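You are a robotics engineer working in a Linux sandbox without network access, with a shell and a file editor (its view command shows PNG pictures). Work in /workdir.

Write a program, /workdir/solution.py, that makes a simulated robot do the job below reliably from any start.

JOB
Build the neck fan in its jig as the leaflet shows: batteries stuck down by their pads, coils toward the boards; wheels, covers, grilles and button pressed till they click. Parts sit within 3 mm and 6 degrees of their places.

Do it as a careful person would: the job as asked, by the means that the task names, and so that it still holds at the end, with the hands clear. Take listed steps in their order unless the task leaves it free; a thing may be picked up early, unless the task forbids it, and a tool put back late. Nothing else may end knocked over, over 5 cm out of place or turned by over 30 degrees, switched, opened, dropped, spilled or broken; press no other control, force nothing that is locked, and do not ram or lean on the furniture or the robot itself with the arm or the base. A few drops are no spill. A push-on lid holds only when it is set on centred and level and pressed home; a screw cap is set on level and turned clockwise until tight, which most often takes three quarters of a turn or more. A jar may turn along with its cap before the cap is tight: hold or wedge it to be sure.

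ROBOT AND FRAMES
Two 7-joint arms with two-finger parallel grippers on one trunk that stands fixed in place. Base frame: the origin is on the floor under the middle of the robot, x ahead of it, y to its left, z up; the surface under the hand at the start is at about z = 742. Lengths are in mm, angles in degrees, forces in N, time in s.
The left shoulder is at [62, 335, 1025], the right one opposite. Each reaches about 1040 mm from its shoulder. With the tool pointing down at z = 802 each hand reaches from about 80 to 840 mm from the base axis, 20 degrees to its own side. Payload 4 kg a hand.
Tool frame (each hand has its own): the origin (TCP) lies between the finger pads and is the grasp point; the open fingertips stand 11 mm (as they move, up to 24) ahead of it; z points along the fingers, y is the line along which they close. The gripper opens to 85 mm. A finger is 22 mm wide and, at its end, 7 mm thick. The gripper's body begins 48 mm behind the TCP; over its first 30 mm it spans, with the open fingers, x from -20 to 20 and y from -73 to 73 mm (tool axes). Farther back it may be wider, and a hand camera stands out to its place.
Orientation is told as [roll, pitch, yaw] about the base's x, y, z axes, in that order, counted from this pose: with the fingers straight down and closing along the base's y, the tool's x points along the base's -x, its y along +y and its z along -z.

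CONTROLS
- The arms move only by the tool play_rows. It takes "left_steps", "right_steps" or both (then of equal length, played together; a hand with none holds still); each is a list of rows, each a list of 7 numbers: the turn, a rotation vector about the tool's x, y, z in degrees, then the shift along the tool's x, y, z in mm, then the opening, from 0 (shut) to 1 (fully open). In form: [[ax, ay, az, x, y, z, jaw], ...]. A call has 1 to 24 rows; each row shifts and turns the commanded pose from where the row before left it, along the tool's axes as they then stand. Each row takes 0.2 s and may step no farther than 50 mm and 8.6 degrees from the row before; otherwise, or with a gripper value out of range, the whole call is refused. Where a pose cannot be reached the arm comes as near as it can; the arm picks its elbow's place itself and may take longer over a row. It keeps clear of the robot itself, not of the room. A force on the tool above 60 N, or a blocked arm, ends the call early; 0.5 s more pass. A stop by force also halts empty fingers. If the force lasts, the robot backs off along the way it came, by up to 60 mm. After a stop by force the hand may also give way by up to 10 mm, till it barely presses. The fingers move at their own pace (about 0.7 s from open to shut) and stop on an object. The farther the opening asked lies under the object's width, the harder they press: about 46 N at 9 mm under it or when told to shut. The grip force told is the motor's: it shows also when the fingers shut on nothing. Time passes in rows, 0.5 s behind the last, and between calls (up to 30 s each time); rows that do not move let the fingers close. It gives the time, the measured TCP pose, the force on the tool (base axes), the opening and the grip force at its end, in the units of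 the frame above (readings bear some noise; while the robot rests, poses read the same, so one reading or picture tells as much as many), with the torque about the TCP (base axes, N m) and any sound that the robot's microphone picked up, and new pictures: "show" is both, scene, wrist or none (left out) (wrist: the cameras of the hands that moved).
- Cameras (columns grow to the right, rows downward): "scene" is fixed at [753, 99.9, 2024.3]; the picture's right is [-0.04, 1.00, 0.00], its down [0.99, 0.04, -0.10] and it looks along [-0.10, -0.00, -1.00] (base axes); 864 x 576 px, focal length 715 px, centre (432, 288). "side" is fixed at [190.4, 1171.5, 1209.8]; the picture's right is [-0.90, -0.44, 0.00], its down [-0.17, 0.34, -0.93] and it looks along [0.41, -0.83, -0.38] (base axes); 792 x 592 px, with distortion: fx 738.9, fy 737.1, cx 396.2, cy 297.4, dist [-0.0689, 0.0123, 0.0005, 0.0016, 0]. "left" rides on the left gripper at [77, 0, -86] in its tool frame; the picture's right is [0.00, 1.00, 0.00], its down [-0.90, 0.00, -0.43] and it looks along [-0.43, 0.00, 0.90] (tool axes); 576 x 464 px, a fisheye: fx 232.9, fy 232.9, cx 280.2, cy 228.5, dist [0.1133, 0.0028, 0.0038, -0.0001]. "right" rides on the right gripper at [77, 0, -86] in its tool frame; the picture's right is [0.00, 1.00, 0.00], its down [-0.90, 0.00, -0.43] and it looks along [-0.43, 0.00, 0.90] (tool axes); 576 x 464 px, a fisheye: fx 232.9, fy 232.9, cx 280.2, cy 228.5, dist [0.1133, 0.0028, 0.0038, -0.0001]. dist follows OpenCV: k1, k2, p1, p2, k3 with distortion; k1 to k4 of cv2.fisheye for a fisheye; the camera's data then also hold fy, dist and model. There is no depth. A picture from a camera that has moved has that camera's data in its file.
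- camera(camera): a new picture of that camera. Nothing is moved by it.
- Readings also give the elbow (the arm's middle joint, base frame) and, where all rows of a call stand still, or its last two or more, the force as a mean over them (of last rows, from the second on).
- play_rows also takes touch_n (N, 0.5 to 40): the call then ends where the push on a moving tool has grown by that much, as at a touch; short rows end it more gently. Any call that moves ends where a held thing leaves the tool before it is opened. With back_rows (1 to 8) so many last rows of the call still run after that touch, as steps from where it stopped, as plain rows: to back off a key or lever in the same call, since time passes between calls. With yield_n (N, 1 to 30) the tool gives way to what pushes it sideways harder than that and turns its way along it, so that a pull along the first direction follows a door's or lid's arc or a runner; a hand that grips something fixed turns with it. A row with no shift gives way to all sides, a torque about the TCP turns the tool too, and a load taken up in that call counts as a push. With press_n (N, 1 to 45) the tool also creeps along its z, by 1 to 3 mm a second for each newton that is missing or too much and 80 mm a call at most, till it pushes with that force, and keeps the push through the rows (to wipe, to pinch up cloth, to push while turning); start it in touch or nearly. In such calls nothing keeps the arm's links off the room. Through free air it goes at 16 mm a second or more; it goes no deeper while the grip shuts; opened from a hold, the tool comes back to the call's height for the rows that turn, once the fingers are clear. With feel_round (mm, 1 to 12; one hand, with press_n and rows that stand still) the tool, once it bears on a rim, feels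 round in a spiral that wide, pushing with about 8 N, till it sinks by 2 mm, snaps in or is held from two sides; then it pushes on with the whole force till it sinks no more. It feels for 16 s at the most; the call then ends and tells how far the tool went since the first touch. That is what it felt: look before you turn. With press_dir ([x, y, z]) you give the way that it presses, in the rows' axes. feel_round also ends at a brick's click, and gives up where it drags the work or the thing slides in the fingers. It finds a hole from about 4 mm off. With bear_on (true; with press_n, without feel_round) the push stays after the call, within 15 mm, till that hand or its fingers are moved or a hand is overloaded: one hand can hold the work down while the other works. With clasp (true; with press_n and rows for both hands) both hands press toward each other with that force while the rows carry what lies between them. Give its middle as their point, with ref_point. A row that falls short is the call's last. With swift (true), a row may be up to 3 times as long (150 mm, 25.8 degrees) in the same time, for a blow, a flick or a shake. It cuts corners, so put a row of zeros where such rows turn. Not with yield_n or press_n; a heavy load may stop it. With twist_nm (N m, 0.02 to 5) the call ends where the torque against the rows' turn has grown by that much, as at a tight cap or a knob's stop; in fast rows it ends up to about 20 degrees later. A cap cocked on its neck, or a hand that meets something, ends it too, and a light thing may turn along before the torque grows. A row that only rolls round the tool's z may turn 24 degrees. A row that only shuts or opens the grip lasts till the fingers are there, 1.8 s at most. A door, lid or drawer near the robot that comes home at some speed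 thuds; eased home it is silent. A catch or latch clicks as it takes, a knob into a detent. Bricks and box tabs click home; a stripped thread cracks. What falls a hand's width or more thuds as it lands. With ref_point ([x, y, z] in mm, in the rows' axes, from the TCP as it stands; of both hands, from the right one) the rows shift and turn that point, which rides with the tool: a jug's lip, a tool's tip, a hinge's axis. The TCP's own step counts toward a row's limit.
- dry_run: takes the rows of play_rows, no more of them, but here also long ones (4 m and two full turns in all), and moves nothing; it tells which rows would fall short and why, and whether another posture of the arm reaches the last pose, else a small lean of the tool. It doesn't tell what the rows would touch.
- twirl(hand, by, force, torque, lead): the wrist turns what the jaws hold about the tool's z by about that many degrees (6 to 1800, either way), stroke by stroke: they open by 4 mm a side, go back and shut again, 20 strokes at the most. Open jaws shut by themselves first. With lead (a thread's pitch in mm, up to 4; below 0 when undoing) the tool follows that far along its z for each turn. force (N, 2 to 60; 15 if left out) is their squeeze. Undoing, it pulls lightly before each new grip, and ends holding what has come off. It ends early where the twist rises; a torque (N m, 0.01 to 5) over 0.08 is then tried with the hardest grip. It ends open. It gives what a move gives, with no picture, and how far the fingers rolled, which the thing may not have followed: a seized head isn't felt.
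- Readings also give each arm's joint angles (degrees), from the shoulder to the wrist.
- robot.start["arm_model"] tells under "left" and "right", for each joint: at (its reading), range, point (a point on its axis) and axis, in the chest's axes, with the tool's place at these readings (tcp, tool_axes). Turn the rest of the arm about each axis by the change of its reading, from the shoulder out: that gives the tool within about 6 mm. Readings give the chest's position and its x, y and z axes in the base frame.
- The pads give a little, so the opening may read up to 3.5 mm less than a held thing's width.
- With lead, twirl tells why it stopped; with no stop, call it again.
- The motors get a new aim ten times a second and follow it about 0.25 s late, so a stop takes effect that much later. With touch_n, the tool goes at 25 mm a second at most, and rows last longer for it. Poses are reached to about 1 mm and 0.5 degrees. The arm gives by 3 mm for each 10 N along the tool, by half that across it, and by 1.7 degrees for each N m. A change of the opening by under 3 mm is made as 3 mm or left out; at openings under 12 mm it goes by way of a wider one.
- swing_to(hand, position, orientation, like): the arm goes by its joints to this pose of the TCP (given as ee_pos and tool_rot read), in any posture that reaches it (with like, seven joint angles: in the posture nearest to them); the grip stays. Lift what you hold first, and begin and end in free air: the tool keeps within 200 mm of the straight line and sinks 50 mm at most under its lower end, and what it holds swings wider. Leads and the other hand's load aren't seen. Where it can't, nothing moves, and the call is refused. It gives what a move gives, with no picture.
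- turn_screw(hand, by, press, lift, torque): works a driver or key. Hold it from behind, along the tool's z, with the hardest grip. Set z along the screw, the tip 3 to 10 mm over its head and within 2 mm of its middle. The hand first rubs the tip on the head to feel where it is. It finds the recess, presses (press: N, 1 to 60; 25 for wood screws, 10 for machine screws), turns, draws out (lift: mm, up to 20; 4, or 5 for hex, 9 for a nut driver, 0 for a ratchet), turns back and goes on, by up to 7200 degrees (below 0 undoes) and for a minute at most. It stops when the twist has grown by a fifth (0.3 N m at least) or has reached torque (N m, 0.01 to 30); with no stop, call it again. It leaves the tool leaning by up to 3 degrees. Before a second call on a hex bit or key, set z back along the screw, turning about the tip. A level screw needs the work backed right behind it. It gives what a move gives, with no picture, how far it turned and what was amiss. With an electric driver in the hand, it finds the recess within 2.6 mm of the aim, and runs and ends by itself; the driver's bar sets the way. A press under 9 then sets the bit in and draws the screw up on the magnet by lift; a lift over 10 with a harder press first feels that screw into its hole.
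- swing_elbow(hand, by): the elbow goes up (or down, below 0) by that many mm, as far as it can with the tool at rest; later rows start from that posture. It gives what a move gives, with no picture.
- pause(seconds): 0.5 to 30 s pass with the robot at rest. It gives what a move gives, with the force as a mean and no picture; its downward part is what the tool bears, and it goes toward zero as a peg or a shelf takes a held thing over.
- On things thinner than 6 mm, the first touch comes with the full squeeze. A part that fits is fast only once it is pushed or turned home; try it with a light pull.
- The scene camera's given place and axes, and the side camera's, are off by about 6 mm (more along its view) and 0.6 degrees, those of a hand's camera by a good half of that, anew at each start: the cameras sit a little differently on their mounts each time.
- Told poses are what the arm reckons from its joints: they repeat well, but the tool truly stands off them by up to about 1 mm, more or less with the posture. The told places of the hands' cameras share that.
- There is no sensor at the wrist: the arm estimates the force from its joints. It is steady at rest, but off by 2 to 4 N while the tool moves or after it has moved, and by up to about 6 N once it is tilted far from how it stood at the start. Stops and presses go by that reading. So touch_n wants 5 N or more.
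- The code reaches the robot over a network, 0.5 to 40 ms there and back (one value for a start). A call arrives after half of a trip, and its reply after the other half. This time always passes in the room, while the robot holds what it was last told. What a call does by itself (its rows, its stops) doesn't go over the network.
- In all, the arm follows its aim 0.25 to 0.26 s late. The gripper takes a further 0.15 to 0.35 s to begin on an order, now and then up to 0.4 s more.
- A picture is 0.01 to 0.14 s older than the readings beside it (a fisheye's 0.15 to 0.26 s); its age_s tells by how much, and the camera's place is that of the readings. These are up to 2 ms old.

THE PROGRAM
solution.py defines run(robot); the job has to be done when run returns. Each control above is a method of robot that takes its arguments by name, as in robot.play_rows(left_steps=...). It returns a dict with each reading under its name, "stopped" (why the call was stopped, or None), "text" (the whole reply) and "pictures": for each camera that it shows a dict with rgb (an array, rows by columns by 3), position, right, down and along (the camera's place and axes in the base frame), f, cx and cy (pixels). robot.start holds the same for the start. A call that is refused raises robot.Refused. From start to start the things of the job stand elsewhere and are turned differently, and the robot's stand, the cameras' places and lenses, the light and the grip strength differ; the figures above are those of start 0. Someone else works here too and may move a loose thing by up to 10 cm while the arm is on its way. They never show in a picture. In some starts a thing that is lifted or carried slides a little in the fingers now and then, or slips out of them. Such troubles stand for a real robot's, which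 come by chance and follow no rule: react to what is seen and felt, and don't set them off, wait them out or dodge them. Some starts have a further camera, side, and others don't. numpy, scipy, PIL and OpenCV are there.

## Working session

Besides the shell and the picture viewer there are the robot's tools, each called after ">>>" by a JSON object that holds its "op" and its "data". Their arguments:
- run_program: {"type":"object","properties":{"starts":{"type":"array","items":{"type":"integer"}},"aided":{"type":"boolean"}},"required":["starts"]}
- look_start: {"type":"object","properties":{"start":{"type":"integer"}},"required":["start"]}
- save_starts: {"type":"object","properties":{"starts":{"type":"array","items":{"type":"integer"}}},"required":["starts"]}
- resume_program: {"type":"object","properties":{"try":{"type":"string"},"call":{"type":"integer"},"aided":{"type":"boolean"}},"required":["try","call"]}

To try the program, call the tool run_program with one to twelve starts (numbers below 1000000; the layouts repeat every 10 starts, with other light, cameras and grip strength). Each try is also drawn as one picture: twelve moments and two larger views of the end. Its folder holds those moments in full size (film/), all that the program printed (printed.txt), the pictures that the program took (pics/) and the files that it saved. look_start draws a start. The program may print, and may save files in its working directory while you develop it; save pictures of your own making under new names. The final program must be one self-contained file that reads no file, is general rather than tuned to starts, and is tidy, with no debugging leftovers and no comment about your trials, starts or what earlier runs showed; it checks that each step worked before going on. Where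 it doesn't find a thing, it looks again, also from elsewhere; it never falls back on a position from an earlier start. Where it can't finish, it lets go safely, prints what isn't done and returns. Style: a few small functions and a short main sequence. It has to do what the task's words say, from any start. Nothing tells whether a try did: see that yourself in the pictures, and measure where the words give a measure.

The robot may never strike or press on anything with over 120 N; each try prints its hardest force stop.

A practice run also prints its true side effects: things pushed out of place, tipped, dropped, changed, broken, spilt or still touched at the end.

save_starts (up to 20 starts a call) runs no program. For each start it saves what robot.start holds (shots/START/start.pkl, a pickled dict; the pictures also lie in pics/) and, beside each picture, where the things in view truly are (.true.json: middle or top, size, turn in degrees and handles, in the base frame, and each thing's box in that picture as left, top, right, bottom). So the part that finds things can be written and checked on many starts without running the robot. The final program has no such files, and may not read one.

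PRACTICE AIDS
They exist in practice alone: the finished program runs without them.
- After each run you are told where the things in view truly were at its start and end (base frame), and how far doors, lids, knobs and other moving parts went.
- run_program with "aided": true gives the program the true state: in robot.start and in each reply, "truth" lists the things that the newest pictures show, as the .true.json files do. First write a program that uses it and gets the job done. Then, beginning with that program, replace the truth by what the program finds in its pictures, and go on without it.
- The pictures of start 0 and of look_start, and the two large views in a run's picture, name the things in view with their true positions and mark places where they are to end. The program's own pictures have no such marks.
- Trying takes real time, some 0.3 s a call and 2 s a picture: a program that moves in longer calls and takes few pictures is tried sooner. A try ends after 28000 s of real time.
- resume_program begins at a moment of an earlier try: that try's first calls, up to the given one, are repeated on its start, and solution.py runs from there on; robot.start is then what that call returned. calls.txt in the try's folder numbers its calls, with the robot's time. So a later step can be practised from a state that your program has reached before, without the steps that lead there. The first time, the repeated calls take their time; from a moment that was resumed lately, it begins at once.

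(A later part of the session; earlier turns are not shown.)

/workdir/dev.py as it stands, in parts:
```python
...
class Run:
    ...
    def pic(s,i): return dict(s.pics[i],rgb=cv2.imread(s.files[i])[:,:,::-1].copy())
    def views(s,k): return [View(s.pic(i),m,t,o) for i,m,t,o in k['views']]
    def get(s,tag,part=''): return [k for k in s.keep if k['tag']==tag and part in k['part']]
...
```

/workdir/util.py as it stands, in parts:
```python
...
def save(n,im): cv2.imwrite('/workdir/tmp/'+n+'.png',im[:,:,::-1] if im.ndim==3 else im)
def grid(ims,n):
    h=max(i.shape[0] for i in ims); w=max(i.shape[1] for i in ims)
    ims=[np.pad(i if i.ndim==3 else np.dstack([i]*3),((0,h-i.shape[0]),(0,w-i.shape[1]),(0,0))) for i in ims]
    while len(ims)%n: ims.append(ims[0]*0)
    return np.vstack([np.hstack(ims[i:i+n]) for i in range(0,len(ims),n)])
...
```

```bash
cd /workdir && cat src/i_look.py src/j_plan.py
```

```text
# ---------------------------------------------------------------- looking for a part

TUMBLED = 33  # the tilt from which a part has to be turned upright


@dataclass
class Sighting:
    pose: np.ndarray
    hand: Hand
    views: list


def close_views(bench, hand, point):
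    """Pictures of a point from three sides, each taken when it is asked for."""
    for twist in (0, 55, -55):
        for back in (60, 90, 120, 150, 180):
            pose = hand.pointing(apply(flat(*point[:2], bench.height + 80, hand.bearing(point)), (-back, 0, 0)), twist)
            if bench.allows(hand, pose):
                bench.send(hand, pose, jaw=WIDE)
                yield hand.look()
                break


def slant_views(bench, hand, point, yaw):
    """Pictures of a point from four sides, from lower down."""
    for twist in sorted(np.clip(wrap(yaw - hand.bearing(point) + np.arange(0, 360, 90)), -140, 140)):
        pose = flat(*point[:2], bench.floor, hand.bearing(point) + twist) @ flat(80) @ DOWN
        if bench.allows(hand, pose):
            bench.send(hand, pose, jaw=WIDE)
            yield hand.look()


def spots_of(bench, part, view, heights=(0,), **area):
    """Where a picture may show this part at one of these heights over the table, the likeliest place first."""
    spots = [spot for z in heights for spot in bench.chart(view, height=z + part.middle[2], **area).spots(part)]
    log('   spots', part.title, [(round(float(s), 2), *p[:3, 3].round().tolist()) for s, p in sorted(spots, key=lambda spot: -spot[0])[:4]])  #dbg
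    return [pose for score, pose in sorted(spots, key=lambda spot: -spot[0])
            if score > 0.1 and not bench.has_built(part, apply(pose, part.middle))]


def measure(part, views, pose):
    """The part's pose near the given one, level unless a tilt fits clearly better, and the share found."""
    middle, turn = frame(part.middle), FIXED if part.symmetry == ROUND else 6
    edges = part.edges - np.r_[part.middle, np.zeros(7)]
    level = fit(edges, views, levelled(pose @ middle), (5, 5, 5, FIXED, FIXED, turn), (8, 5, 3, 2))
    roll = 0 if part.name == "battery" else 1
    tilts = [(0, 0)] if level[1] > 0.8 else [(0, 0), (0, 18), (0, -18), (18 * roll, 0), (-18 * roll, 0)]
    tilted = max((fit(edges, views, pose @ middle @ frame(turn=(*tilt, 0)), (5, 5, 5, 8 * roll + FIXED, 8, turn),
                      (8, 5, 3, 2)) for tilt in tilts), key=lambda found: found[1])
    pose, share = tilted if tilted[1] > level[1] + 0.08 and tilt_of(tilted[0]) < 45 else level
    return pose @ inverse(middle), share


def patches_of(bench, part, views, heights, **area):
    """The points at which all these pictures show a patch of the part's colour, the best first."""
    found = []
    for height in heights:
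        charts = [bench.chart(view, height=height, **area) for view in views]
        scores = np.mean([chart.patches(part) for chart in charts], axis=0)
        found += [(scores[cell], charts[0].points[cell]) for cell in charts[0].peaks(scores, 3)]
    return [point for score, point in sorted(found, key=lambda patch: -patch[0])
            if score > 0.1 and not bench.has_built(part, point)]


def measure_any_way_up(part, views, upright, middles):
    """As measure, for a part that may have tumbled, with its middle near one of these points."""
    middle = np.r_[part.middle[:2], part.height / 2]
    edges = np.vstack([part.edges, *part.marks]) - np.r_[middle, np.zeros(7)]

    def evidence(found):
        pose = found[0]
        return sum(np.sum(m.weights / (1 + (m.misses(pose) / 0.5) ** 2) - 0.25 - tilt_of(pose) / 9000)
                   for m in (match(edges, pose, view, 2) for view in views))

    turns = Rotation.random(120 if part.symmetry == ROUND else 400, random_state=0).as_rotvec(degrees=True)
    rough = [fit(edges[::3], views, frame(point, turn), (5, 5, 5, 20, 20, 20), (8, 4)) for point in middles for turn in turns]
    poses = [upright @ frame(middle)] + [pose for pose, _ in sorted(rough, key=evidence)[-10:]]
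    fits = [fit(edges, views, pose, (5, 5, 5, 15, 15, 15), (6, 4, 3, 2)) for pose in poses]
    log('   ways', [(round(tilt_of(f[0])), round(float(f[1]), 2), round(evidence(f))) for f in fits])  #dbg
    pose, share = max(fits, key=evidence)
    return pose @ frame(-middle), share


def colours_at(view, points):
    return cv2.remap(view.rgb, view.project(points).astype(np.float32), None, cv2.INTER_LINEAR).astype(float)


def coil_forward(pose, views):
    """The battery's pose with its x toward the end that shows the red coil."""
    def redness(end):
        points = apply(end, [list(itertools.product((34.5, 35.5, 36.5), (-2, 0, 2), (8, 10, 12, 14)))])
        return np.mean([np.maximum(colours_at(view, points) @ (1, -2, 1), 0) for view in views])

    log('   coil', redness(pose), redness(pose @ flat(yaw=180)))  #dbg
    return max(pose, pose @ flat(yaw=180), key=redness)


def rolled(pose, roll=0):
    """The battery's pose if it lay in the same place, rolled this far from upright."""
    return pose @ frame((0, 0, 10), (roll - np.degrees(np.arctan2(pose[2, 1], pose[2, 2])), 0, 0)) @ flat(z=-10)


def pad_down(pose, views):
    """The battery's pose, rolled so that its pale pad and its lettering lie where the pictures show them."""
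    pad, side = np.c_[np.linspace(-7.5, 7.5, 11), np.full(11, -9.5)], ring(9, start=107, end=70)[[0, 32, 48]]

    def evidence(pose, view):
        def along(lines, xs):
            return colours_at(view, apply(pose, [[(x, y, z + 10) for x in xs] for y, z in lines]))

        eye = unit(apply(inverse(pose), view.pose[:3, 3])[1:] - (0, 10))
        shown = (pad @ eye > 0) | (abs(pad @ (eye[1], -eye[0])) > 9.7)
        on, off = (colours_of(along(pad, xs))["pale"].mean(axis=1) for xs in (range(-14, 15, 7), (-28, -24, 24, 28)))
        grain = abs(np.diff(np.log(along(side, np.arange(-18, 18, 0.7))[..., 2] + 1))).mean(axis=1)
        return shown @ ((on - 0.3) * (1 - off)) + 150 * (grain[0] - grain[1:].max()) * ((side @ eye).min() > 4.5)

    roll = max(range(-180, 180, 10),
               key=lambda roll: np.mean([evidence(rolled(pose, roll), view) for view in views]) - abs(roll) / 100)
    log('   pad', roll)  #dbg
    return rolled(pose, roll if abs(roll) > 15 else 0)


def inspect(bench, hand, part, guess, handled=False):
    """Looks closely for the part round a guess; None if it is not there."""
    point, half = apply(guess, part.middle), 60 + part.radius
    views, area = list(close_views(bench, hand, point)), dict(centre=point, half=(half, half))
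    if len(views) < 2:
        return None
    pose, share = measure(part, views, guess)
    if share < 0.85:
        heights = (0, 12, 24, 36, 46) if bench.on_jig(point, 40) else (0,)
        spots = spots_of(bench, part, views[0], heights, step=half / 100, **area)
        pose, share = max([(pose, share)] + [measure(part, views, spot) for spot in spots[:2 + len(heights)]],
                          key=lambda found: found[1])
    log('  seen', part.title, hand.name, six(pose) - [0, 0, bench.height, 0, 0, 0], share)  #dbg
    keep('seen', part, views, pose, guess)  #dbg
    moved = length(apply(pose, part.body) - apply(guess, part.body)).max() > 6
    if handled and (part.marks or part.name == "battery") and (moved or share < 0.7):
        middles = [apply(pose, part.middle)] + patches_of(bench, part, views, range(4, 64, 4), **area)[:1]
        views += slant_views(bench, hand, middles[0 if share > 0.5 else -1], yaw_of(pose))
        pose, share = measure_any_way_up(part, views, pose, middles)
        if part is BUTTON and pose[:3, 2] @ guess[:3, 2] < 0:
            pose = pose @ BUTTON_OVER
        log('  any way', six(pose) - [0, 0, bench.height, 0, 0, 0], 'tilt', tilt_of(pose), share)  #dbg
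        keep('any', part, views, pose, guess)  #dbg
        pose, share = measure(part, views[:3], pose) if tilt_of(pose) < 8 else (pose, share + 0.15)
    if share < 0.62 or bench.has_built(part, apply(pose, part.middle)):
        return None
    if part.name == "motor" and (share < 0.7 or fit(plate_edges()[0], views, pose, (1, 1, 2, 1, 1, FIXED))[1] > 0.6):
        return None  # a board's socket and a plate's knob look much like a motor
    return Sighting(pad_down(coil_forward(pose, views), views) if part.name == "battery" else pose, hand, views)


def guesses(bench, part):
    """Places worth a close look: from the scene camera first, then from a sweep with the hands' cameras."""
    spots = spots_of(bench, part, bench.scene())
    pair = part.side == "right" and part.name in ("motor", "wheel", "window plate", "battery")
    yield from sorted(spots[:1 + pair], key=lambda pose: pose[1, 3]) + spots[1 + pair:2]
    yield from [frame(point - part.middle) for point in patches_of(bench, part, [bench.scene()], [15])[:2]]
    yield from spots_of(bench, part, bench.scene())[:3]
    if QUICK: return  #dbg
    for x, y in ((760, 620), (760, 330), (430, 620), (430, 250), (600, 50), (430, -100), (760, -120), (760, -420),
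                 (430, -420)):
        point = np.array([min(x, bench.gate + 60), y, bench.height + 170])
        hand = bench.nearest_hand(point)
        bench.send(hand, hand.pointing(point - (60, 0, 0)), jaw=WIDE)
        yield from spots_of(bench, part, hand.look(), centre=(x + 50, y), half=(280, 280), step=1.5)[:1]


def find(bench, part, hints):
    for guess in itertools.chain(hints, guesses(bench, part)):
        sighting = inspect(bench, bench.nearest_hand(apply(guess, part.middle)), part, guess, bool(hints))
        if sighting:
            return sighting
    raise Lost(f"the {part.title} is nowhere to be seen the right way up")


def obstacles(bench, part, sighting):
    """Points on top of the jig, of the parts built in and of whatever the pictures show on the mat round a part."""
    taken, bare = False, False
    for view in sighting.views:
        chart = Chart(view.without(apply(sighting.pose, part.body)),
                      (*apply(sighting.pose, part.middle)[:2], bench.height + 3), (170, 170), 2)
        taken, bare = taken | chart.bench, bare | (chart.colours["mat"] > 0)
    taken = cv2.morphologyEx(np.uint8(taken & ~bare), cv2.MORPH_OPEN, np.ones((2, 2))) > 0
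    return np.vstack([chart.points[taken & ~bench.on_jig(chart.points, 12)] + (0, 0, 17),
                      chart.points[bench.on_jig(chart.points, 1)] + (0, 0, JIG_HEIGHT - 3),
                      apply(bench.jig, JIG[:, :3] * (1, 1, 2)),
                      *[apply(bench.jig @ pose, other.edges[:, :3]) for other, pose in bench.built.items()]])


# ---------------------------------------------------------------- choosing a grasp

PITCHES = [0, 8, -8, 16, -16, 24, 32, 40, 48]  # the hand's leans about the line of closing, away from its camera
LEAST_PITCH = -40  # beyond this its camera meets the table


@dataclass
class Grasp:
    part: Part
    hand: Hand
    grip: np.ndarray  # the tool's pose in the part's axes
    width: float
    pitch: float  # the hand's lean at which to set the part down
    turn: float  # the part's turn in its seat; None if it first has to be set down elsewhere
    cost: float
    play: float = 8  # how much wider than the part the fingers come down

    @property
    def opening(self):
        return self.width + self.play

    @property
    def holds(self):
        return max(self.width - 5.5, 1) < self.hand.read("opening") < self.width + 2.5


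def base_of(bench, part):
    """The built-in part that this one is set on; None for the jig."""
    return next((other for other in bench.built if (other.name, other.side) == (part.base, part.side)), None)


def seat_of(bench, hand, part, turn=0):
    return hand.jig @ bench.built.get(base_of(bench, part), np.eye(4)) @ flat(*part.seat, turn)


def grip_at(x, y, heading, width, pitch, tips):
    """The tool's pose in a part's axes; the more it leans, the nearer the pads' low corner is to x, y."""
    corner = np.copysign(11, pitch)
    return (flat(x, y, tips, heading) @ DOWN @ frame((-corner * np.exp(-abs(pitch) / 25), 0, 0), (0, pitch, 0))
            @ flat(corner, 0, -tip_reach(width)))


def seating_grasps(bench, part):
    """The grasps with which a hand can set the part in; it leans more than the part likes only if it must."""
    found = []
    for pitch, hand, (x, y, heading, width) in itertools.product(PITCHES, bench.hands, part.grips):
        if found and abs(pitch) > max(part.pitch, abs(found[0].pitch)) + 1:
            break
        grip, turn = grip_at(x, y, heading, width, pitch, part.tips), -part.symmetry * round(heading / part.symmetry)
        tool = seat_of(bench, hand, part, turn) @ grip
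        if bench.allows(hand, tool, width + 8):
            found.append(Grasp(part, hand, grip, width, pitch, turn, abs(y) + hand.strain(tool)))
    return found


def moving_grasps(bench, part):
    """The grasps that will do to move the part about; one that is askew turns it as the fingers close."""
    grips, skews = [*part.grips, *part.spare_grips], (0,) if len(part.grips) > 20 else (0, 20, -20)
    return [Grasp(part, hand, grip_at(x, y, heading + skew, width, pitch, min(part.tips, 3)), width, pitch, None,
                  40 + abs(y) + width / 3 + 2 * abs(skew), 8 + 0.6 * abs(skew))
            for pitch, hand, skew, (x, y, heading, width) in itertools.product(PITCHES, bench.hands, skews, grips)]


def righting_grasps(bench, part, pose):
    """The grasps from above on a part that has tumbled into this pose."""
    ground, pitches = max(apply(pose, part.body)[:, 2].min() - 2, bench.height), range(LEAST_PITCH, 49, 8)
    for pitch, hand, (x, y, heading, width) in itertools.product(pitches, bench.hands, part.rim_grips or part.grips):
        axis = pose @ flat(x, y, part.height / 2, heading)
        axis = axis @ frame(turn=(0, np.degrees(np.arctan2(axis[2, 0], axis[2, 2])), 0))
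        grip = inverse(pose) @ axis @ grip_at(0, 0, 0, width, pitch, max(ground + 1.5 - axis[2, 3], -9))
        yield Grasp(part, hand, grip, width, np.degrees(np.arctan2(grip[2, 0], -grip[2, 2])), None, 0)


def pinching_grasps(bench, part, pose):
    """The grasps on whatever stands highest of a part, to get it out of a tight place."""
    hull = apply(pose, np.vstack([part.body[::2], part.edges[:, :3] + np.outer(part.edges[:, 6], (0, 0, 1))]))
    tips = hull[:, 2].max() - 8
    top = hull[hull[:, 2] > tips]
    for pitch, hand, x, heading in itertools.product((0, 16), bench.hands, (0, -4, 4), range(0, 360, 15)):
        axes = flat(*top.mean(axis=0)[:2], 0, heading)
        y = apply(inverse(axes), top)[:, 1]
        grip = inverse(pose) @ axes @ grip_at(x, (y.min() + y.max()) / 2, 0, np.ptp(y), pitch, tips)
        yield Grasp(part, hand, grip, np.ptp(y), pitch, None, 60 + tilt_of(pose) / 2 + np.ptp(y) + abs(x))


def choose_grasp(bench, part, sighting, to_seat):
    """The easiest grasp within reach that has room for the fingers and has not failed here before."""
    pose, around = sighting.pose, obstacles(bench, part, sighting)

    def cost(grasp):
        tool = pose @ grasp.grip
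        failures = sum(length(off[:3, 3]) < 8 and length(turn_of(off)) < 35 for off in inverse(tool) @ bench.failed)
        room = min(clearance(tool, grasp.opening, around, 3), lowest(tool, grasp.opening) - bench.height + 2)
        return (grasp.cost + max(abs(grasp.pitch), LEAST_PITCH - 2 * grasp.pitch) + grasp.hand.strain(tool)
                + 100 * abs(tool[2, 1]) + (15 if grasp.turn is None else 25) * max(2 - room, 0) + 25 * failures)

    tilt = tilt_of(pose)
    options = seating_grasps(bench, part) if tilt < 8 and to_seat else []
    options += moving_grasps(bench, part) if tilt < 60 else []
    options += righting_grasps(bench, part, pose) if tilt > TUMBLED else []
    options += pinching_grasps(bench, part, pose) if part.radius < 30 else []
    options = [grasp for grasp in options if bench.allows(grasp.hand, pose @ grasp.grip, grasp.opening)]
    options += [replace(grasp, play=grasp.play - 4.5, cost=grasp.cost + 10) for grasp in options]
    if not options:
        raise Lost(f"the {part.title} lies out of reach")
    g = min(options, key=cost); log('  grasp', g.hand.name, 'turn', g.turn, 'pitch', g.pitch, 'cost', g.cost, cost(g), g.hand.polar(sighting.pose @ g.grip))  #dbg
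    return min(options, key=cost)


def free_place(bench, grasp):
    """The part's pose, as upright as this grasp gets it, on a bare place from which it can be taken to its seat."""
    part, hand, chart = grasp.part, grasp.hand, bench.chart(bench.scene(), height=0)
    room = chart.step * cv2.distanceTransform(np.uint8(chart.colours["mat"]), cv2.DIST_L2, 3)
    taken = chart.points[cv2.erode(np.uint8(chart.bench & (room == 0)), np.ones((2, 2))) > 0][::5]
    taken[:, 2] += 24 + 24 * bench.on_jig(taken)
    most = 48 if part.name == "battery" else 72  # at 72 the part is let go over the table, and a battery rolls away
    held = DOWN @ frame(turn=(0, np.clip(grasp.pitch, LEAST_PITCH, most), 0)) @ inverse(grasp.grip)
    held = flat(*-apply(held, part.middle)[:2], -apply(held, part.body)[:, 2].min()) @ held
    points, onward = chart.points[::8, ::8][room[::8, ::8] > 40], seating_grasps(bench, part)
    points = points[np.argsort(length(points[:, :2] - (500, bench.jig[1, 3] / 2)))]
    for margin, point, twist in itertools.product((45, 25), points, sorted(range(-120, 121, 30), key=abs)):
        pose = flat(*point, hand.bearing(point) + twist) @ held
        cells = (apply(pose, part.body) - chart.points[0, 0])[:, 1::-1].T / chart.step
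        if (map_coordinates(room, cells, order=0).min() > margin and bench.allows(hand, pose @ grasp.grip)
                and clearance(pose @ grasp.grip, grasp.width + 8, taken) > 5
                and all(any(bench.allows(g.hand, levelled(pose) @ flat(yaw=end) @ g.grip) for g in onward)
                        for end in ((0, 180) if part.name == "battery" else (0,)))):
            return pose
    raise Trouble(f"there is no room to set the {part.title} down")
```

```bash
cd /workdir && cat dev.py dbg.py brief.py util.py ed.py build.sh; python3 brief.py 031_start34 'right battery' 90
```

```text
import glob,pickle,json,sys
for f in sorted(glob.glob('/workdir/src/[a-y]*.py')): exec(compile(open(f).read(),f,'exec'))
import util
from scipy.optimize import least_squares
def soft(m,s): return np.sign(m)*np.sqrt(np.log1p((m/s)**2))*min(1,s/.7)
from util import save,grid
np.set_printoptions(suppress=True,linewidth=200,precision=2)
def toolpose(l):
    T=np.eye(4); T[:3,3],T[:3,:3]=l['pose']; return T
def views13():
    L=pickle.load(open('/workdir/runs/004_start13/log.pkl','rb')); X=pickle.load(open('/workdir/tmp/cal13.pkl','rb'))
    return [View(L[0]['pic'])]+[View(l['pic'],frame(X[l['hand']][:3],X[l['hand']][3:]),toolpose(l),85) for l in L[1:]]
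def show(v,items,n=400,margin=15):
    px=[visible_contour(e,p,v)[1] for e,p in items]; al=np.vstack(px)
    if not len(al): return np.zeros((n,n,3),np.uint8)
    c=(al.min(0)+al.max(0))/2; s=n/((al.max(0)-al.min(0)).max()+2*margin)
    A=np.array([[s,0,n/2-s*c[0]],[0,s,n/2-s*c[1]]]); im=cv2.warpAffine(v.rgb,A,(n,n),flags=cv2.INTER_CUBIC)
    for p,col in zip(px,[(255,0,255),(0,255,255),(255,255,0)]*9):
        for q in p: cv2.circle(im,tuple(np.round((A[:,:2]@q+A[:,2])*8).astype(int)),5,col,-1,cv2.LINE_AA,3)
    return im
def six(T): return np.r_[T[:3,3],turn_of(flat(yaw=-yaw_of(T))@T)[:2],yaw_of(T)]
def refine(groups,V,pose,shift=True):
    for gi,g in enumerate(groups):
        def mod(x):
            e=g.copy(); e[:,:3]+=e[:,3:6]*x[0]; e[:,2]+=(x[1]+x[2])/2 if g[0,6] else x[1]; e[:,6]+=(x[2]-x[1])/2 if g[0,6] else 0; e[:,7]+=x[2] if g[0,7] else 0; e[:,:2]+=x[3:5]*shift; return e
        x=np.zeros(5)
        for reach in (4,3,2):
            M=[(v,v.sees(apply(pose,contour(mod(x),pose,v)[0])),match(mod(x),pose,v,reach)) for v in V]
            def res(x,raw=False):
                r=[];w=[]
                for v,s,m in M:
                    m.points=contour(mod(x),pose,v)[0][s]; r.append(m.misses(pose)); w.append(m.weights*(length(apply(pose,g[s,:3])-v.pose[:3,3])<190))
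                r,w=np.concatenate(r),np.concatenate(w)
                return (r,w) if raw else np.r_[w*soft(r,reach/4),x*.3]
            x=least_squares(res,x,max_nfev=12).x
        r,w=res(x,True); print(f'  g{gi} at',g[0,:3],'dn,dzb,dzt,dx,dy',x,'med',np.median(abs(r[w>0])).round(2),'w',w[w>0].mean().round(2))

def truepose(t):
    n=t['name']; P=flat(*t['centre'][:2],t['foot_top_z'][0],t['yaw']); s=1 if 'right' in n else -1
    if 'shell' in n: return P@flat(yaw=90)@flat(-69.4,-5.6*s)
    if 'band' in n: return P@flat(0,-19,0,90)
    if 'board' in n: return P@flat(yaw=90)
    if 'battery' in n: return P@flat(-1.5)
    return P
def logs(pat='007_*'):
    for f in sorted(glob.glob(f'/workdir/runs/{pat}/log.pkl')): yield f.split('/')[-2],pickle.load(open(f,'rb'))
def vw(l,mount=np.eye(4)): return View(l['pic'],mount,l.get('tool'),l.get('opening'))
def ortho(v,P,size,n):
    g=np.linspace(-size/2,size/2,n); X,Y=np.meshgrid(g,-g)
    return cv2.remap(v.rgb,v.project(apply(P,np.dstack([X,Y,0*X]))).astype(np.float32),None,cv2.INTER_CUBIC)
COL=dict(mat=(0,70,0),lime=(0,255,0),jig=(120,70,30),pale=(255,255,255),blue=(0,120,255),navy=(120,0,255),yellow=(255,255,0),red=(255,0,0))
def classes(ch):
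    im=np.zeros(ch.bench.shape+(3,),np.uint8); im[~ch.bench]=60
    for k,c in COL.items(): im[ch.colours[k]>0]=c
    return im.transpose(1,0,2)[::-1,::-1].copy()
class Run:
    def __init__(s,name):
        s.dir=sorted(glob.glob('/workdir/runs/'+name))[-1]; D=pickle.load(open(s.dir+'/keep.pkl','rb')); s.keep,s.pics=D['keep'],D['pics']
        s.files=sorted([f for f in glob.glob(s.dir+'/pics/*.png') if not f.split('/')[-1].startswith('000_')],key=lambda f:int(f.split('/')[-1].split('_')[0]))[-len(s.pics):]
        assert len(s.files)==len(s.pics),(len(s.files),len(s.pics))
    def pic(s,i): return dict(s.pics[i],rgb=cv2.imread(s.files[i])[:,:,::-1].copy())
    def views(s,k): return [View(s.pic(i),m,t,o) for i,m,t,o in k['views']]
    def get(s,tag,part=''): return [k for k in s.keep if k['tag']==tag and part in k['part']]
PT={p.title:p for p in PARTS}
def label(im,t): im=np.ascontiguousarray(im); cv2.putText(im,t,(3,14),0,.45,(255,255,0),1); return im
def showk(r,k,n=400,which=slice(None)):
    e=k['extra'] if k['tag']=='base' else PT[k['part']].edges
    return [label(show(v,[(e,k['pose'] if k['tag']!='held' else v.tool@inverse(k['views'][0][2])@k['pose'])],n),f"{k['tag']} {k['part']} {k['n']}") for v in r.views(k)[which]]
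TN={'shell':'bare shell','cover':'shell cover','band':'band','plate':'plate'}
def truth_near(r,k,P):
    T=r.pics[k['views'][-1][0]].get('truth') or []; nm=k['part'].split()[-1]
    c=[(truepose(t),t) for t in T if TN.get(nm,nm) in t['name']]
    return min(c,key=lambda c:length((c[0]-P)[:3,3])) if c else (None,None)
def log(*a): pass
def keep(*a): pass
def bench_at(run,n):
    C=pickle.load(open(f'/workdir/runs/{run}/cp{n}.pkl','rb')); b=Bench.__new__(Bench); vars(b).update(C['b']); b.built={p:C['built'][p.title] for p in PARTS if p.title in C['built']}
    b.hands=[Hand.__new__(Hand) for _ in 'lr']
    for h,d in zip(b.hands,C['hands']): vars(h).update(d)
    return b
def crop(v,P,rad,n=200):
    c=v.project(np.array(P,float)); s=n/2/(rad/length(v.pose[:3,3]-P)*v.focal[0]*1.1)
    return cv2.warpAffine(v.rgb,np.array([[s,0,n/2-s*c[0]],[0,s,n/2-s*c[1]]]),(n,n),flags=cv2.INTER_CUBIC)
def truth_of(r,k):
    nm=k['part'].split()[-1]; nm={'right grille':'red intake','left grille':'blue intake','right board':'control','left board':'charging'}.get(k['part'],nm)
    T=[t for i in k['views'][::-1] for t in (r.pics[i[0]]['truth'] or []) if nm in t['name']]
    return min(T,key=lambda t:length(t['centre']-k['pose'][:3,3])) if T else None


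import pickle as _pk, time as _tm
np.set_printoptions(suppress=True, linewidth=220, precision=2)
_D = dict(n=0, t=0, out=None, keep=[], pics=[])
def six(T): return np.r_[T[:3,3],turn_of(flat(yaw=-yaw_of(T))@T)[:2],yaw_of(T)]
def log(*a):
    print(f"[{_D['n']} {_D['t']:.0f}s]", *[round(float(v),2) if isinstance(v,(float,np.floating)) else v for v in a], file=_D['out'], flush=True)
def keep(tag, part, views, pose, extra=None):
    _D['keep'].append(dict(tag=tag, part=part.title, n=_D['n'], pose=pose, extra=extra, views=[([i for i,p in enumerate(_D['pics']) if p['rgb'] is v.rgb][0], inverse(v.told)@v.pose, v.tool, v.opening) for v in views]))
def checkpoint(b):
    _pk.dump(dict(n=_D['n'], b={k:v for k,v in vars(b).items() if k not in('robot','hands','built','sounds')}, built={p.title:v for p,v in b.built.items()},
        hands=[{k:v for k,v in vars(h).items() if k not in('robot','sounds')} for h in b.hands]), open(f"cp{len(b.built)}.pkl",'wb'))
class _Spy:
    def __init__(s, r): s._r=r; s.start={k:v for k,v in r.start.items() if k!='pictures'}; s.Refused=r.Refused
    def __getattr__(s, k):
        def f(**kw):
            _D['n']+=1
            r=getattr(s._r,k)(**kw); _D['t']=r.get('t',_D['t'])
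            for c,p in (r.get('pictures') or {}).items(): p['truth']=r.get('truth'); p['n']=_D['n']; p['cam']=c; _D['pics'].append(p)
            snd=[l for l in r['text'].splitlines() if any(w in l.lower() for w in('sound','click','thud','crack','hear'))]
            if snd: log('  SOUND', snd, [(k,r[k]) for k in r if 'sound' in k or 'hear' in k])
            if r.get('stopped') and 'as much as was asked' not in r['stopped']: log('  STOP', r['stopped'])
            for h in ('left','right'):
                if r.get('truth') and r.get(h+'_grasp_force',0)>12 and r[h+'_opening']>2:
                    T=frame(r[h+'_ee_pos'],Rotation.from_euler('xyz',r[h+'_tool_rot'],degrees=True).as_rotvec(degrees=True))@frame(turn=(0,180,0))
                    t=min(r['truth'],key=lambda t:length(apply(T,(0,0,22))-t['centre'])); q=apply(inverse(T),t['centre'])
                    if length(q-_D.get('q',q+9))>1.6 and length(q)<45: log('    true held',t['name'],q,t['tilt']); _D['q']=q
            return r
        return f
_run=run
QUICK=True
RESUME=None
def run(robot):
    _D['out']=open('out.txt','w'); t0=_tm.time()
    if RESUME:
        C=_pk.load(open(RESUME,'rb')); _D['n']=C['n']; g=globals(); bi=build_in
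        def sv(b):
            vars(b).update(C['b']); b.built={p:C['built'][p.title] for p in PARTS if p.title in C['built']}
            for h,d in zip(b.hands,C['hands']): vars(h).update(d)
        g['survey']=sv; g['clear_batteries']=lambda b:None; g['build_in']=lambda b,p: None if p in b.built else bi(b,p)
    try: _run(_Spy(robot))
    finally:
        log('END real', round(_tm.time()-t0), 'cpu', round(_tm.process_time()), 'pics', len(_D['pics']))
        _pk.dump(dict(keep=_D['keep'], pics=[{k:v for k,v in p.items() if k!='rgb'} for p in _D['pics']]), open('keep.pkl','wb'))
import sys,re
# brief.py RUN 'part title' [max lines] [skip regex]
L=open(f'/workdir/runs/{sys.argv[1]}/out.txt').read().splitlines()
a=next(i for i,l in enumerate(L) if 'PART '+sys.argv[2] in l) if sys.argv[2] else 0
n=int(sys.argv[3]) if len(sys.argv)>3 else 30; skip=sys.argv[4] if len(sys.argv)>4 else r'press \[|last look|coil| base |true held|SOUND'
for l in L[a+1:]:
    if 'PART' in l or n==0: break
    if re.search(skip,l): continue
    l=re.sub(r'\s+',' ',l).replace('[ ','[').replace('.0,',',').replace('.0)',')').replace('-0. ','0 ').replace(' 0. ',' 0 ')
    if ' ways ' in l: w=eval(l.split('ways')[1]); l=l.split('ways')[0]+'ways '+str(w[0])+str(sorted({x[0]//15:x for x in sorted(w,key=lambda x:x[2])}.values(),key=lambda x:-x[2])[:3])
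    print(re.sub(r' \d+s\]',']',l)[:170]); n-=1
import json, glob, pickle
from geo import *
def load(path):
    d=json.load(open(path[:-4]+'.json')); d['rgb']=cv2.imread(path)[:,:,::-1].copy(); return Cam(d)
def warp(c,o,ex,ey,w,h,res):
    u,v=np.meshgrid(np.arange(w/res)*res,np.arange(h/res)*res)
    uv=c.proj(o+u[...,None]*ex+v[...,None]*ey).astype(np.float32)
    return cv2.remap(c.rgb,uv[...,0],uv[...,1],cv2.INTER_CUBIC)
def save(n,im): cv2.imwrite('/workdir/tmp/'+n+'.png',im[:,:,::-1] if im.ndim==3 else im)
def grid(ims,n):
    h=max(i.shape[0] for i in ims); w=max(i.shape[1] for i in ims)
    ims=[np.pad(i if i.ndim==3 else np.dstack([i]*3),((0,h-i.shape[0]),(0,w-i.shape[1]),(0,0))) for i in ims]
    while len(ims)%n: ims.append(ims[0]*0)
    return np.vstack([np.hstack(ims[i:i+n]) for i in range(0,len(ims),n)])
def zoom(c,P,size,n=250):
    P=np.array(P,float); d=P-c.p; d/=np.linalg.norm(d)
    up=np.array([0,0,1.]) if abs(d[2])<.97 else -c.R[:,1]
    ex=np.cross(d,up); ex/=np.linalg.norm(ex); ey=np.cross(d,ex)
    return warp(c,P-(ex+ey)*size/2,ex,ey,size*.9999,size*.9999,size/n)
def sub(f,*pairs):
    f='/workdir/src/'+f if '/' not in f else f
    s=open(f).read()
    for a,b in pairs:
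        assert s.count(a)==1,(s.count(a),a)
        s=s.replace(a,b)
    open(f,'w').write(s)
def block(f,start,end,new):
    f='/workdir/src/'+f; s=open(f).read(); a=s.index(start); b=s.index(end,a+1) if end else len(s)
    open(f,'w').write(s[:a]+new+s[b:])
#!/bin/sh
# build.sh            debug build;  build.sh resume RUN N  debug build from checkpoint N;  build.sh final
cd /workdir
if [ "$1" = final ]; then cat src/*.py | grep -v '#dbg' > solution.py
else cat src/*.py dbg.py > solution.py
  if [ "$1" = resume ]; then sed -i "s|^RESUME=None|RESUME='/workdir/runs/$2/cp$3.pkl'|" solution.py; python3 -c "import pickle;print('call',pickle.load(open('/workdir/runs/$2/cp$3.pkl','rb'))['n'])"; shift 3; fi
  for f in "$@"; do cat $f >> solution.py; done
fi
python3 lint.py && wc -l solution.py
[441] spots right battery [(0.86, 546, -398, 743), (0.79, 700, -334, 743), (0.2, 544, -372, 743), (0.17, 704, -308, 743)]
[450] seen right battery right [548.28 -390.13 0.08 0 0 -86.33] 1.0
[450] pad 0
[450] grasp right turn 0 pitch 0 cost 0.5 2.18 [-9.07 495.63 773.52 0 0 102.74]
[459] grip 18.0 42.8 [-0.15 -0.42 0.66 0 0.1 0.37] [-0.3 1. 0.5]
[463] held [-0.62 0.13 -0.01 0 -0.87 -0.07 0 0.04] 0.99
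[476] spots right battery [(0.98, 624, -65, 767), (0.66, 624, -68, 779), (0.55, 624, -71, 789), (0.46, 623, -63, 755)]
[476] seen right battery right [622.91 -63.14 19.36 0 0 -148.47] 0.96
[488] ways (19, 0.97, 408)[(24, 0.97, 408), (14, 0.97, 408)]
[488] any way [620.99 -61.15 19.61 -13.79 -3.06 -148.11] tilt 14.13 0.97
[488] pad 0
[488] grasp right turn None pitch -8 cost 103.67 185.02 [25.35 624.72 782.65 -8.16 4.8 77.11]
[501] grip 63.6 3.5 [-2.16 1. -15.64 -0.53 0.24 0.32] [2.1 0.5 9. ]
[502] TROUBLE the fingers did not get hold of it
[511] seen right battery right [614.46 -66.36 19.47 0.3 3.21 33.64] 1.0
[523] ways (27, 0.95, 375)[(31, 0.94, 376), (27, 0.95, 375), (8, 0.94, 374)]
[523] any way [611.25 -61.5 21.35 -31.46 -3.46 -147.15] tilt 31.65 0.94
[523] pad 10
[523] grasp right turn None pitch -8 cost 103.67 185.73 [25.45 616.28 783.2 -8.32 4.85 78.54]
[538] grip 62.5 2.8 [-2. 1.78 -15.62 -0.34 -0.28 -0.05] [1.3 0.5 8.4]
[539] TROUBLE the fingers did not get hold of it
[548] seen right battery right [605.6 -69.53 20.26 0.27 3.17 35.05] 1.0
[560] ways (7, 0.94, 381)[(4, 0.93, 384), (16, 0.93, 381)]
[560] any way [605.86 -69.84 20.17 1.75 -3.18 -144.94] tilt 3.63 0.93
[560] pad 0
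[560] grasp right turn None pitch 0 cost 103.67 183.84 [25.55 606.75 782.33 0 0 -60.58]
[573] grip 63.1 5.2 [1.61 1. -18.84 -0.6 0.3 -0.04] [-3.8 -4. 11.4]
[574] TROUBLE the fingers did not get hold of it
[583] seen right battery right [610.46 -63.77 19.93 0 0. 35.68] 0.95
[595] ways (10, 0.94, 395)[(5, 0.94, 397), (19, 0.93, 394)]
[595] any way [609.51 -63.45 19.88 -3.97 -3.2 -144.38] tilt 5.1 0.94
[595] pad 0
[595] grasp left turn None pitch 0 cost 103.67 189.93 [-35.46 677.28 781.96 0 0 -38.86]
[612] grip 62.7 4.3 [3.17 2.57 -19.52 -0.3 0 -0.2 ] [-3.4 -2.2 8.6]
[613] TROUBLE the fingers did not get hold of it
[622] seen right battery left [612.2 -65.39 19.55 0.06 3.21 37.85] 0.99
[622] pad 0
[622] grasp right turn None pitch 8 cost 103.67 199.56 [25.6 615.28 782.84 -7.44 -1.15 -57.54]
[634] STOP stopped in row 1 (right hand): the held thing left the tool; the commanded pose is now the measured one
[634] TROUBLE it slipped out of the fingers
[643] seen right battery right [612.25 -67.3 20.01 0 0 37.89] 0.95
[643] pad 0
[643] grasp right turn None pitch 0 cost 103.67 189.96 [25.47 613.01 782.05 0 0 122.42]
[655] STOP stopped in row 1 (right hand): the held thing left the tool; the commanded pose is now the measured one
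[655] TROUBLE it slipped out of the fingers
[664] seen right battery right [612.6 -63.25 19.73 0 0. 39.31] 0.97
[664] pad 0
[664] grasp right turn None pitch 0 cost 103.67 192.37 [25.8 615.07 781.76 0 0 -56.49]
[677] grip 64.0 5.5 [1. 2.73 -18.01 -0.8 -0.1 0.43] [-4.2 -4.4 10.7]
[678] TROUBLE the fingers did not get hold of it
[687] seen right battery right [612.3 -63.08 19.34 0 0 39.37] 0.94
[687] pad 0
[687] grasp right turn None pitch 0 cost 103.67 200.02 [25.83 614.88 781.38 0 0 123.55]
[699] grip 63.6 4.9 [-1.38 -1.79 -18.58 0.8 -0.2 -0.13] [-1.9 -4.2 11.1]
[700] TROUBLE the fingers did not get hold of it
[709] seen right battery right [612.27 -62.85 19.96 0 0 39.09] 0.97
[709] pad 0
[709] grasp right turn None pitch 0 cost 103.67 213.88 [25.85 614.95 782. 0 0 -56.76]
[723] grip 63.6 5.2 [1.77 1.64 -17.91 -0.8 -0.1 -0.08] [-4.2 -4.1 8.5]
[724] TROUBLE the fingers did not get hold of it
[726] END real 858 cpu 125 pics 168
```

```bash
cd /workdir && python3 - <<EOF
from dev import *
r=Run('031_start34')
ks=r.get('held','right battery')+r.get('seen','right battery')[1:2]
ims=[]
for k in ks:
    for v in r.views(k): ims.append(v.rgb)
save('a',grid(ims[:4],2))
EOF
sed -n 460,478p runs/031_start34/calls.txt | cut -c1-260; grep -n '^\[46[0-9] \|^\[47[0-6] ' runs/031_start34/out.txt | cut -c1-200; python3 brief.py 031_start32 'left battery' 40
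```

```text
460 756.1 s play_rows
461 761.0 s play_rows
462 762.0 s pause
463 762.0 s camera
464 763.0 s play_rows
465 763.7 s play_rows
466 764.8 s play_rows
467 766.1 s play_rows
468 768.2 s play_rows
469 769.2 s pause
470 769.2 s camera
471 772.1 s play_rows
472 773.1 s pause
473 773.1 s camera
474 777.4 s play_rows
475 778.4 s pause
476 778.4 s camera
477 787.4 s play_rows
478 788.4 s pause
141:[463 762s]   held [-0.62  0.13 -0.01  0.   -0.87 -0.07  0.    0.04] 0.99
142:[463 762s]   base [ 0.23 -0.06  0.07  0.   -0.    0.12] 1.0
143:[476 778s]    spots right battery [(0.98, 624.0, -65.0, 767.0), (0.66, 624.0, -68.0, 779.0), (0.55, 624.0, -71.0, 789.0), (0.46, 623.0, -63.0, 755.0)]
144:[476 778s]   seen right battery right [ 622.91  -63.14   19.36    0.     -0.   -148.47] 0.96
[513] spots left battery [(0.91, 626, -386, 732), (0.89, 604, -28, 732), (0.22, 578, -28, 732), (0.17, 632, -30, 732)]
[522] seen left battery right [626.9 -385.21 0.58 0 0. 78.28] 1.0
[522] pad 0
[522] grasp right turn 0 pitch 0 cost 1.81 3.06 [-7.37 567.93 762.84 0 0 85.65]
[533] grip 18.1 36.2 [-0.01 0.27 0.34 0.1 0.3 -0.01] [-1.2 1.1 0.6]
[538] held [-0.84 0.33 -0.02 0 -1.26 -0.04 0 0.04] 0.99
[553] spots left battery [(0, 522, 28, 732), (0, 522, 28, 732), (0, 522, 28, 732), (0, 522, 28, 732)]
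[553] seen left battery left [617.39 123.45 14.64 0 0. -2.83] 0.0
[565] ways (1, 0.02, -195)[(130, 0, 0), (152, 0, 0), (138, 0, 0)]
[565] any way [614.41 117.28 34.65 -32.39 -129.84 -101.82] tilt 133.82 0.0
[567] spots left battery [(0.89, 604, -28, 732), (0.21, 578, -28, 732), (0.17, 632, -28, 732), (0.07, 558, -12, 732)]
[577] spots left battery [(0.96, 608, -27, 756), (0.95, 608, -27, 744), (0.76, 608, -27, 732), (0.66, 610, -26, 768)]
[577] seen left battery right [585.65 -25.88 13.9 0 0 177.28] 0.52
[589] ways (15, 0.51, 85)[(19, 0.57, 123), (41, 0.56, 123), (9, 0.52, 103)]
[589] any way [590.34 -29.58 14.69 18.77 0.1 177.29] tilt 18.77 0.57
[589] pad -30
[589] grasp right turn None pitch 0 cost 56.0 210.94 [28.9 626.46 773.45 -0.05 -0.09 -31.6 ]
[602] grip 15.1 36.0 [0.23 -0.36 -9.7 0 0 -0.21] [0. -0.1 -0.3]
[604] STOP stopped in row 2 (right hand): the held thing left the tool; the commanded pose is now the measured one
[604] TROUBLE it slipped out of the fingers
[614] spots left battery [(0.99, 612, -26, 756), (0.93, 613, -27, 744), (0.74, 612, -27, 732), (0.7, 615, -26, 768)]
[614] seen left battery right [590.2 -25.47 16.38 0 0 -2.12] 0.51
[626] ways (20, 0.51, 111)[(5, 0.58, 146), (30, 0.57, 136), (28, 0.57, 132)]
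[626] any way [595.29 -24.63 16.17 5.25 -1.58 -2. ] tilt 5.49 0.58
[630] spots left battery [(0.89, 606, -28, 732), (0.19, 576, -24, 732), (0.18, 632, -28, 732), (0.07, 600, 450, 732)]
[640] spots left battery [(0.98, 612, -26, 756), (0.93, 614, -27, 744), (0.74, 613, -28, 732), (0.68, 608, -25, 768)]
[640] seen left battery right [589.73 -25.54 16.36 0 0. 178.01] 0.51
[652] ways (7, 0.51, 101)[(34, 0.59, 142), (12, 0.56, 133), (24, 0.56, 128)]
[652] any way [596.6 -31.82 18.11 -33.89 -1.54 -2.46] tilt 33.92 0.59
[662] spots left battery [(0.99, 613, -26, 756), (0.92, 611, -27, 744), (0.71, 606, -27, 732), (0.69, 619, -26, 768)]
[662] seen left battery right [632.37 -27.09 16.59 0 0 -2.08] 0.51
[672] ways (4, 0.5, 63)[(3, 0.97, 345), (29, 0.97, 340), (37, 0.97, 331)]
[672] any way [613.09 -26.57 16.5 1.15 1.52 177.86] tilt 1.9 0.97
[685] spots left battery [(0.05, 572, 454, 732), (0.05, 596, 427, 732), (0.05, 604, 450, 732), (0.02, 570, 428, 732)]
[685] seen left battery left [588.02 431.22 -4.12 0 0 1.14] 0.09
[697] ways (30, 0.14, -135)[(120, 0.57, 21), (111, 0.54, 17), (101, 0.32, -36)]
[697] any way [585.13 445.15 11.32 53.66 -107.57 134.65] tilt 120.21 0.57
[697] pad 0
[697] grasp right turn None pitch 16 cost 46.0 277.16 [55.51 934.66 763.16 -32.92 -57.96 -29.6 ]
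[707] grip 8.9 0.1 [0.36 0.14 -0.28 -0.12 -0.26 -0.04] [-0.4 0.5 2.9]
```

View /workdir/tmp/a.png

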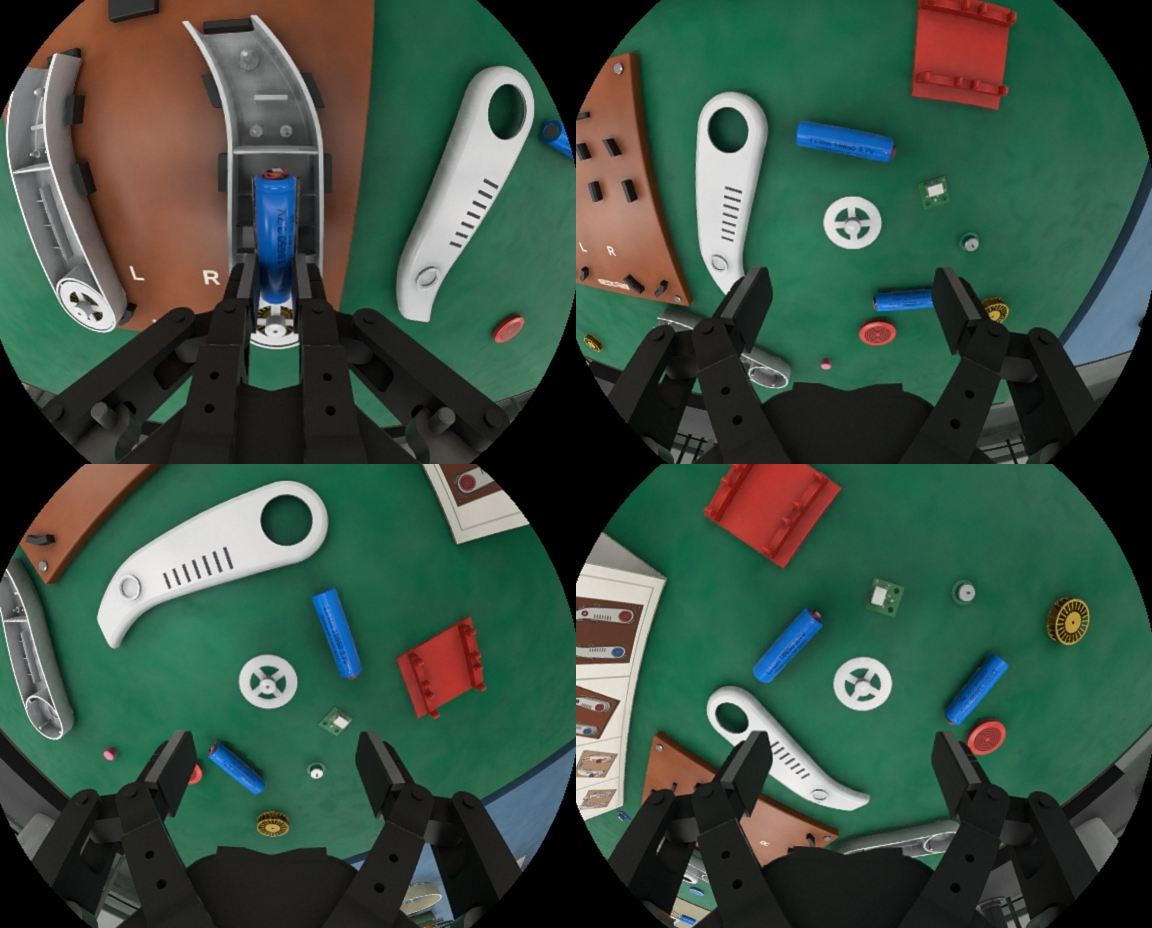

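```bash
cd /workdir && python3 - <<EOF
from dev import *
ims=[]
r=Run('031_start34')
for i,p in enumerate(r.pics):
    if p['n'] in (470,473): ims.append(r.pic(i)['rgb'])
r=Run('031_start32')
for i,p in enumerate(r.pics):
    if 538<=p['n']<=548: ims.append(r.pic(i)['rgb'])
save('a',grid(ims[:4],2))
EOF
grep -n '^\[53[0-9] \|^\[54[0-9] ' runs/031_start32/out.txt | cut -c1-200; grep -n "def shell_edges" -A22 src/c_shapes.py;  grep -n "def tip_reach" -A5 src/*.py
```

```text
170:[532 878s]     true held padded battery [19.02  0.13 20.5 ] 0
171:[533 879s]   grip 18.1 36.2 [-0.01  0.27  0.34  0.1   0.3  -0.01] [-1.2  1.1  0.6]
172:[538 889s]   held [-0.84  0.33 -0.02  0.   -1.26 -0.04  0.    0.04] 0.99
173:[538 889s]   base [ 0.06  0.18  0.07 -0.   -0.   -0.01] 1.0
49:def shell_edges():
50-    inside = pod_outline(2.15)[::-1]
51-    return [edge(pod_outline(), 22, LIGHT, step=3), edge(inside[:48], 22, LIGHT, step=3),
52-            edge(inside[-48:], 22, LIGHT, step=3), edge(ring(26.4)[::-1], 21.8, LIGHT, step=2),
53-            edge(ring(28.45, 0, 0, -45, 45), 21.5, LIGHT, step=2), edge([(108.7, -17), (108.7, 17)], 21, LIGHT, step=2),
54-            edge([(107.1, 17), (107.1, -17)], 21, LIGHT, step=2)]
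55-
56-
57-def cover_edges():
58-    slots = [edge(box(x - 1.25, x + 1.25, 4, 22.9 - 0.073 * x)[::-1], 15, LIGHT, step=2.5) for x in range(45, 94, 8)]
59-    return [edge(pod_outline(0.25), 3, LIGHT, top=11, step=4), edge(ring(17.25)[::-1], 14.9, LIGHT), np.vstack(slots)]
60-
61-
62-def motor_edges():
63-    return [edge(ring(7), 8.7, LIGHT, step=1), edge(ring(7), 8.7, RED, step=2),
64-            edge(ring(1.2)[::-1], 8.7, LIGHT, top=13.6, step=0.3)]
65-
66-
67-def wheel_edges():
68-    return [edge(ring(20.7), 13.2, YELLOW), edge(ring(9.5), 13.2, YELLOW, step=1)]
69-
70-
71-def wheel_marks():
src/a_geometry.py:82:def tip_reach(opening):
src/a_geometry.py-83-    """How far the fingertips stand ahead of the TCP."""
src/a_geometry.py-84-    return np.sqrt(57.15 ** 2 - (opening / 2 - 5.5) ** 2) - 33.05
src/a_geometry.py-85-
src/a_geometry.py-86-
```

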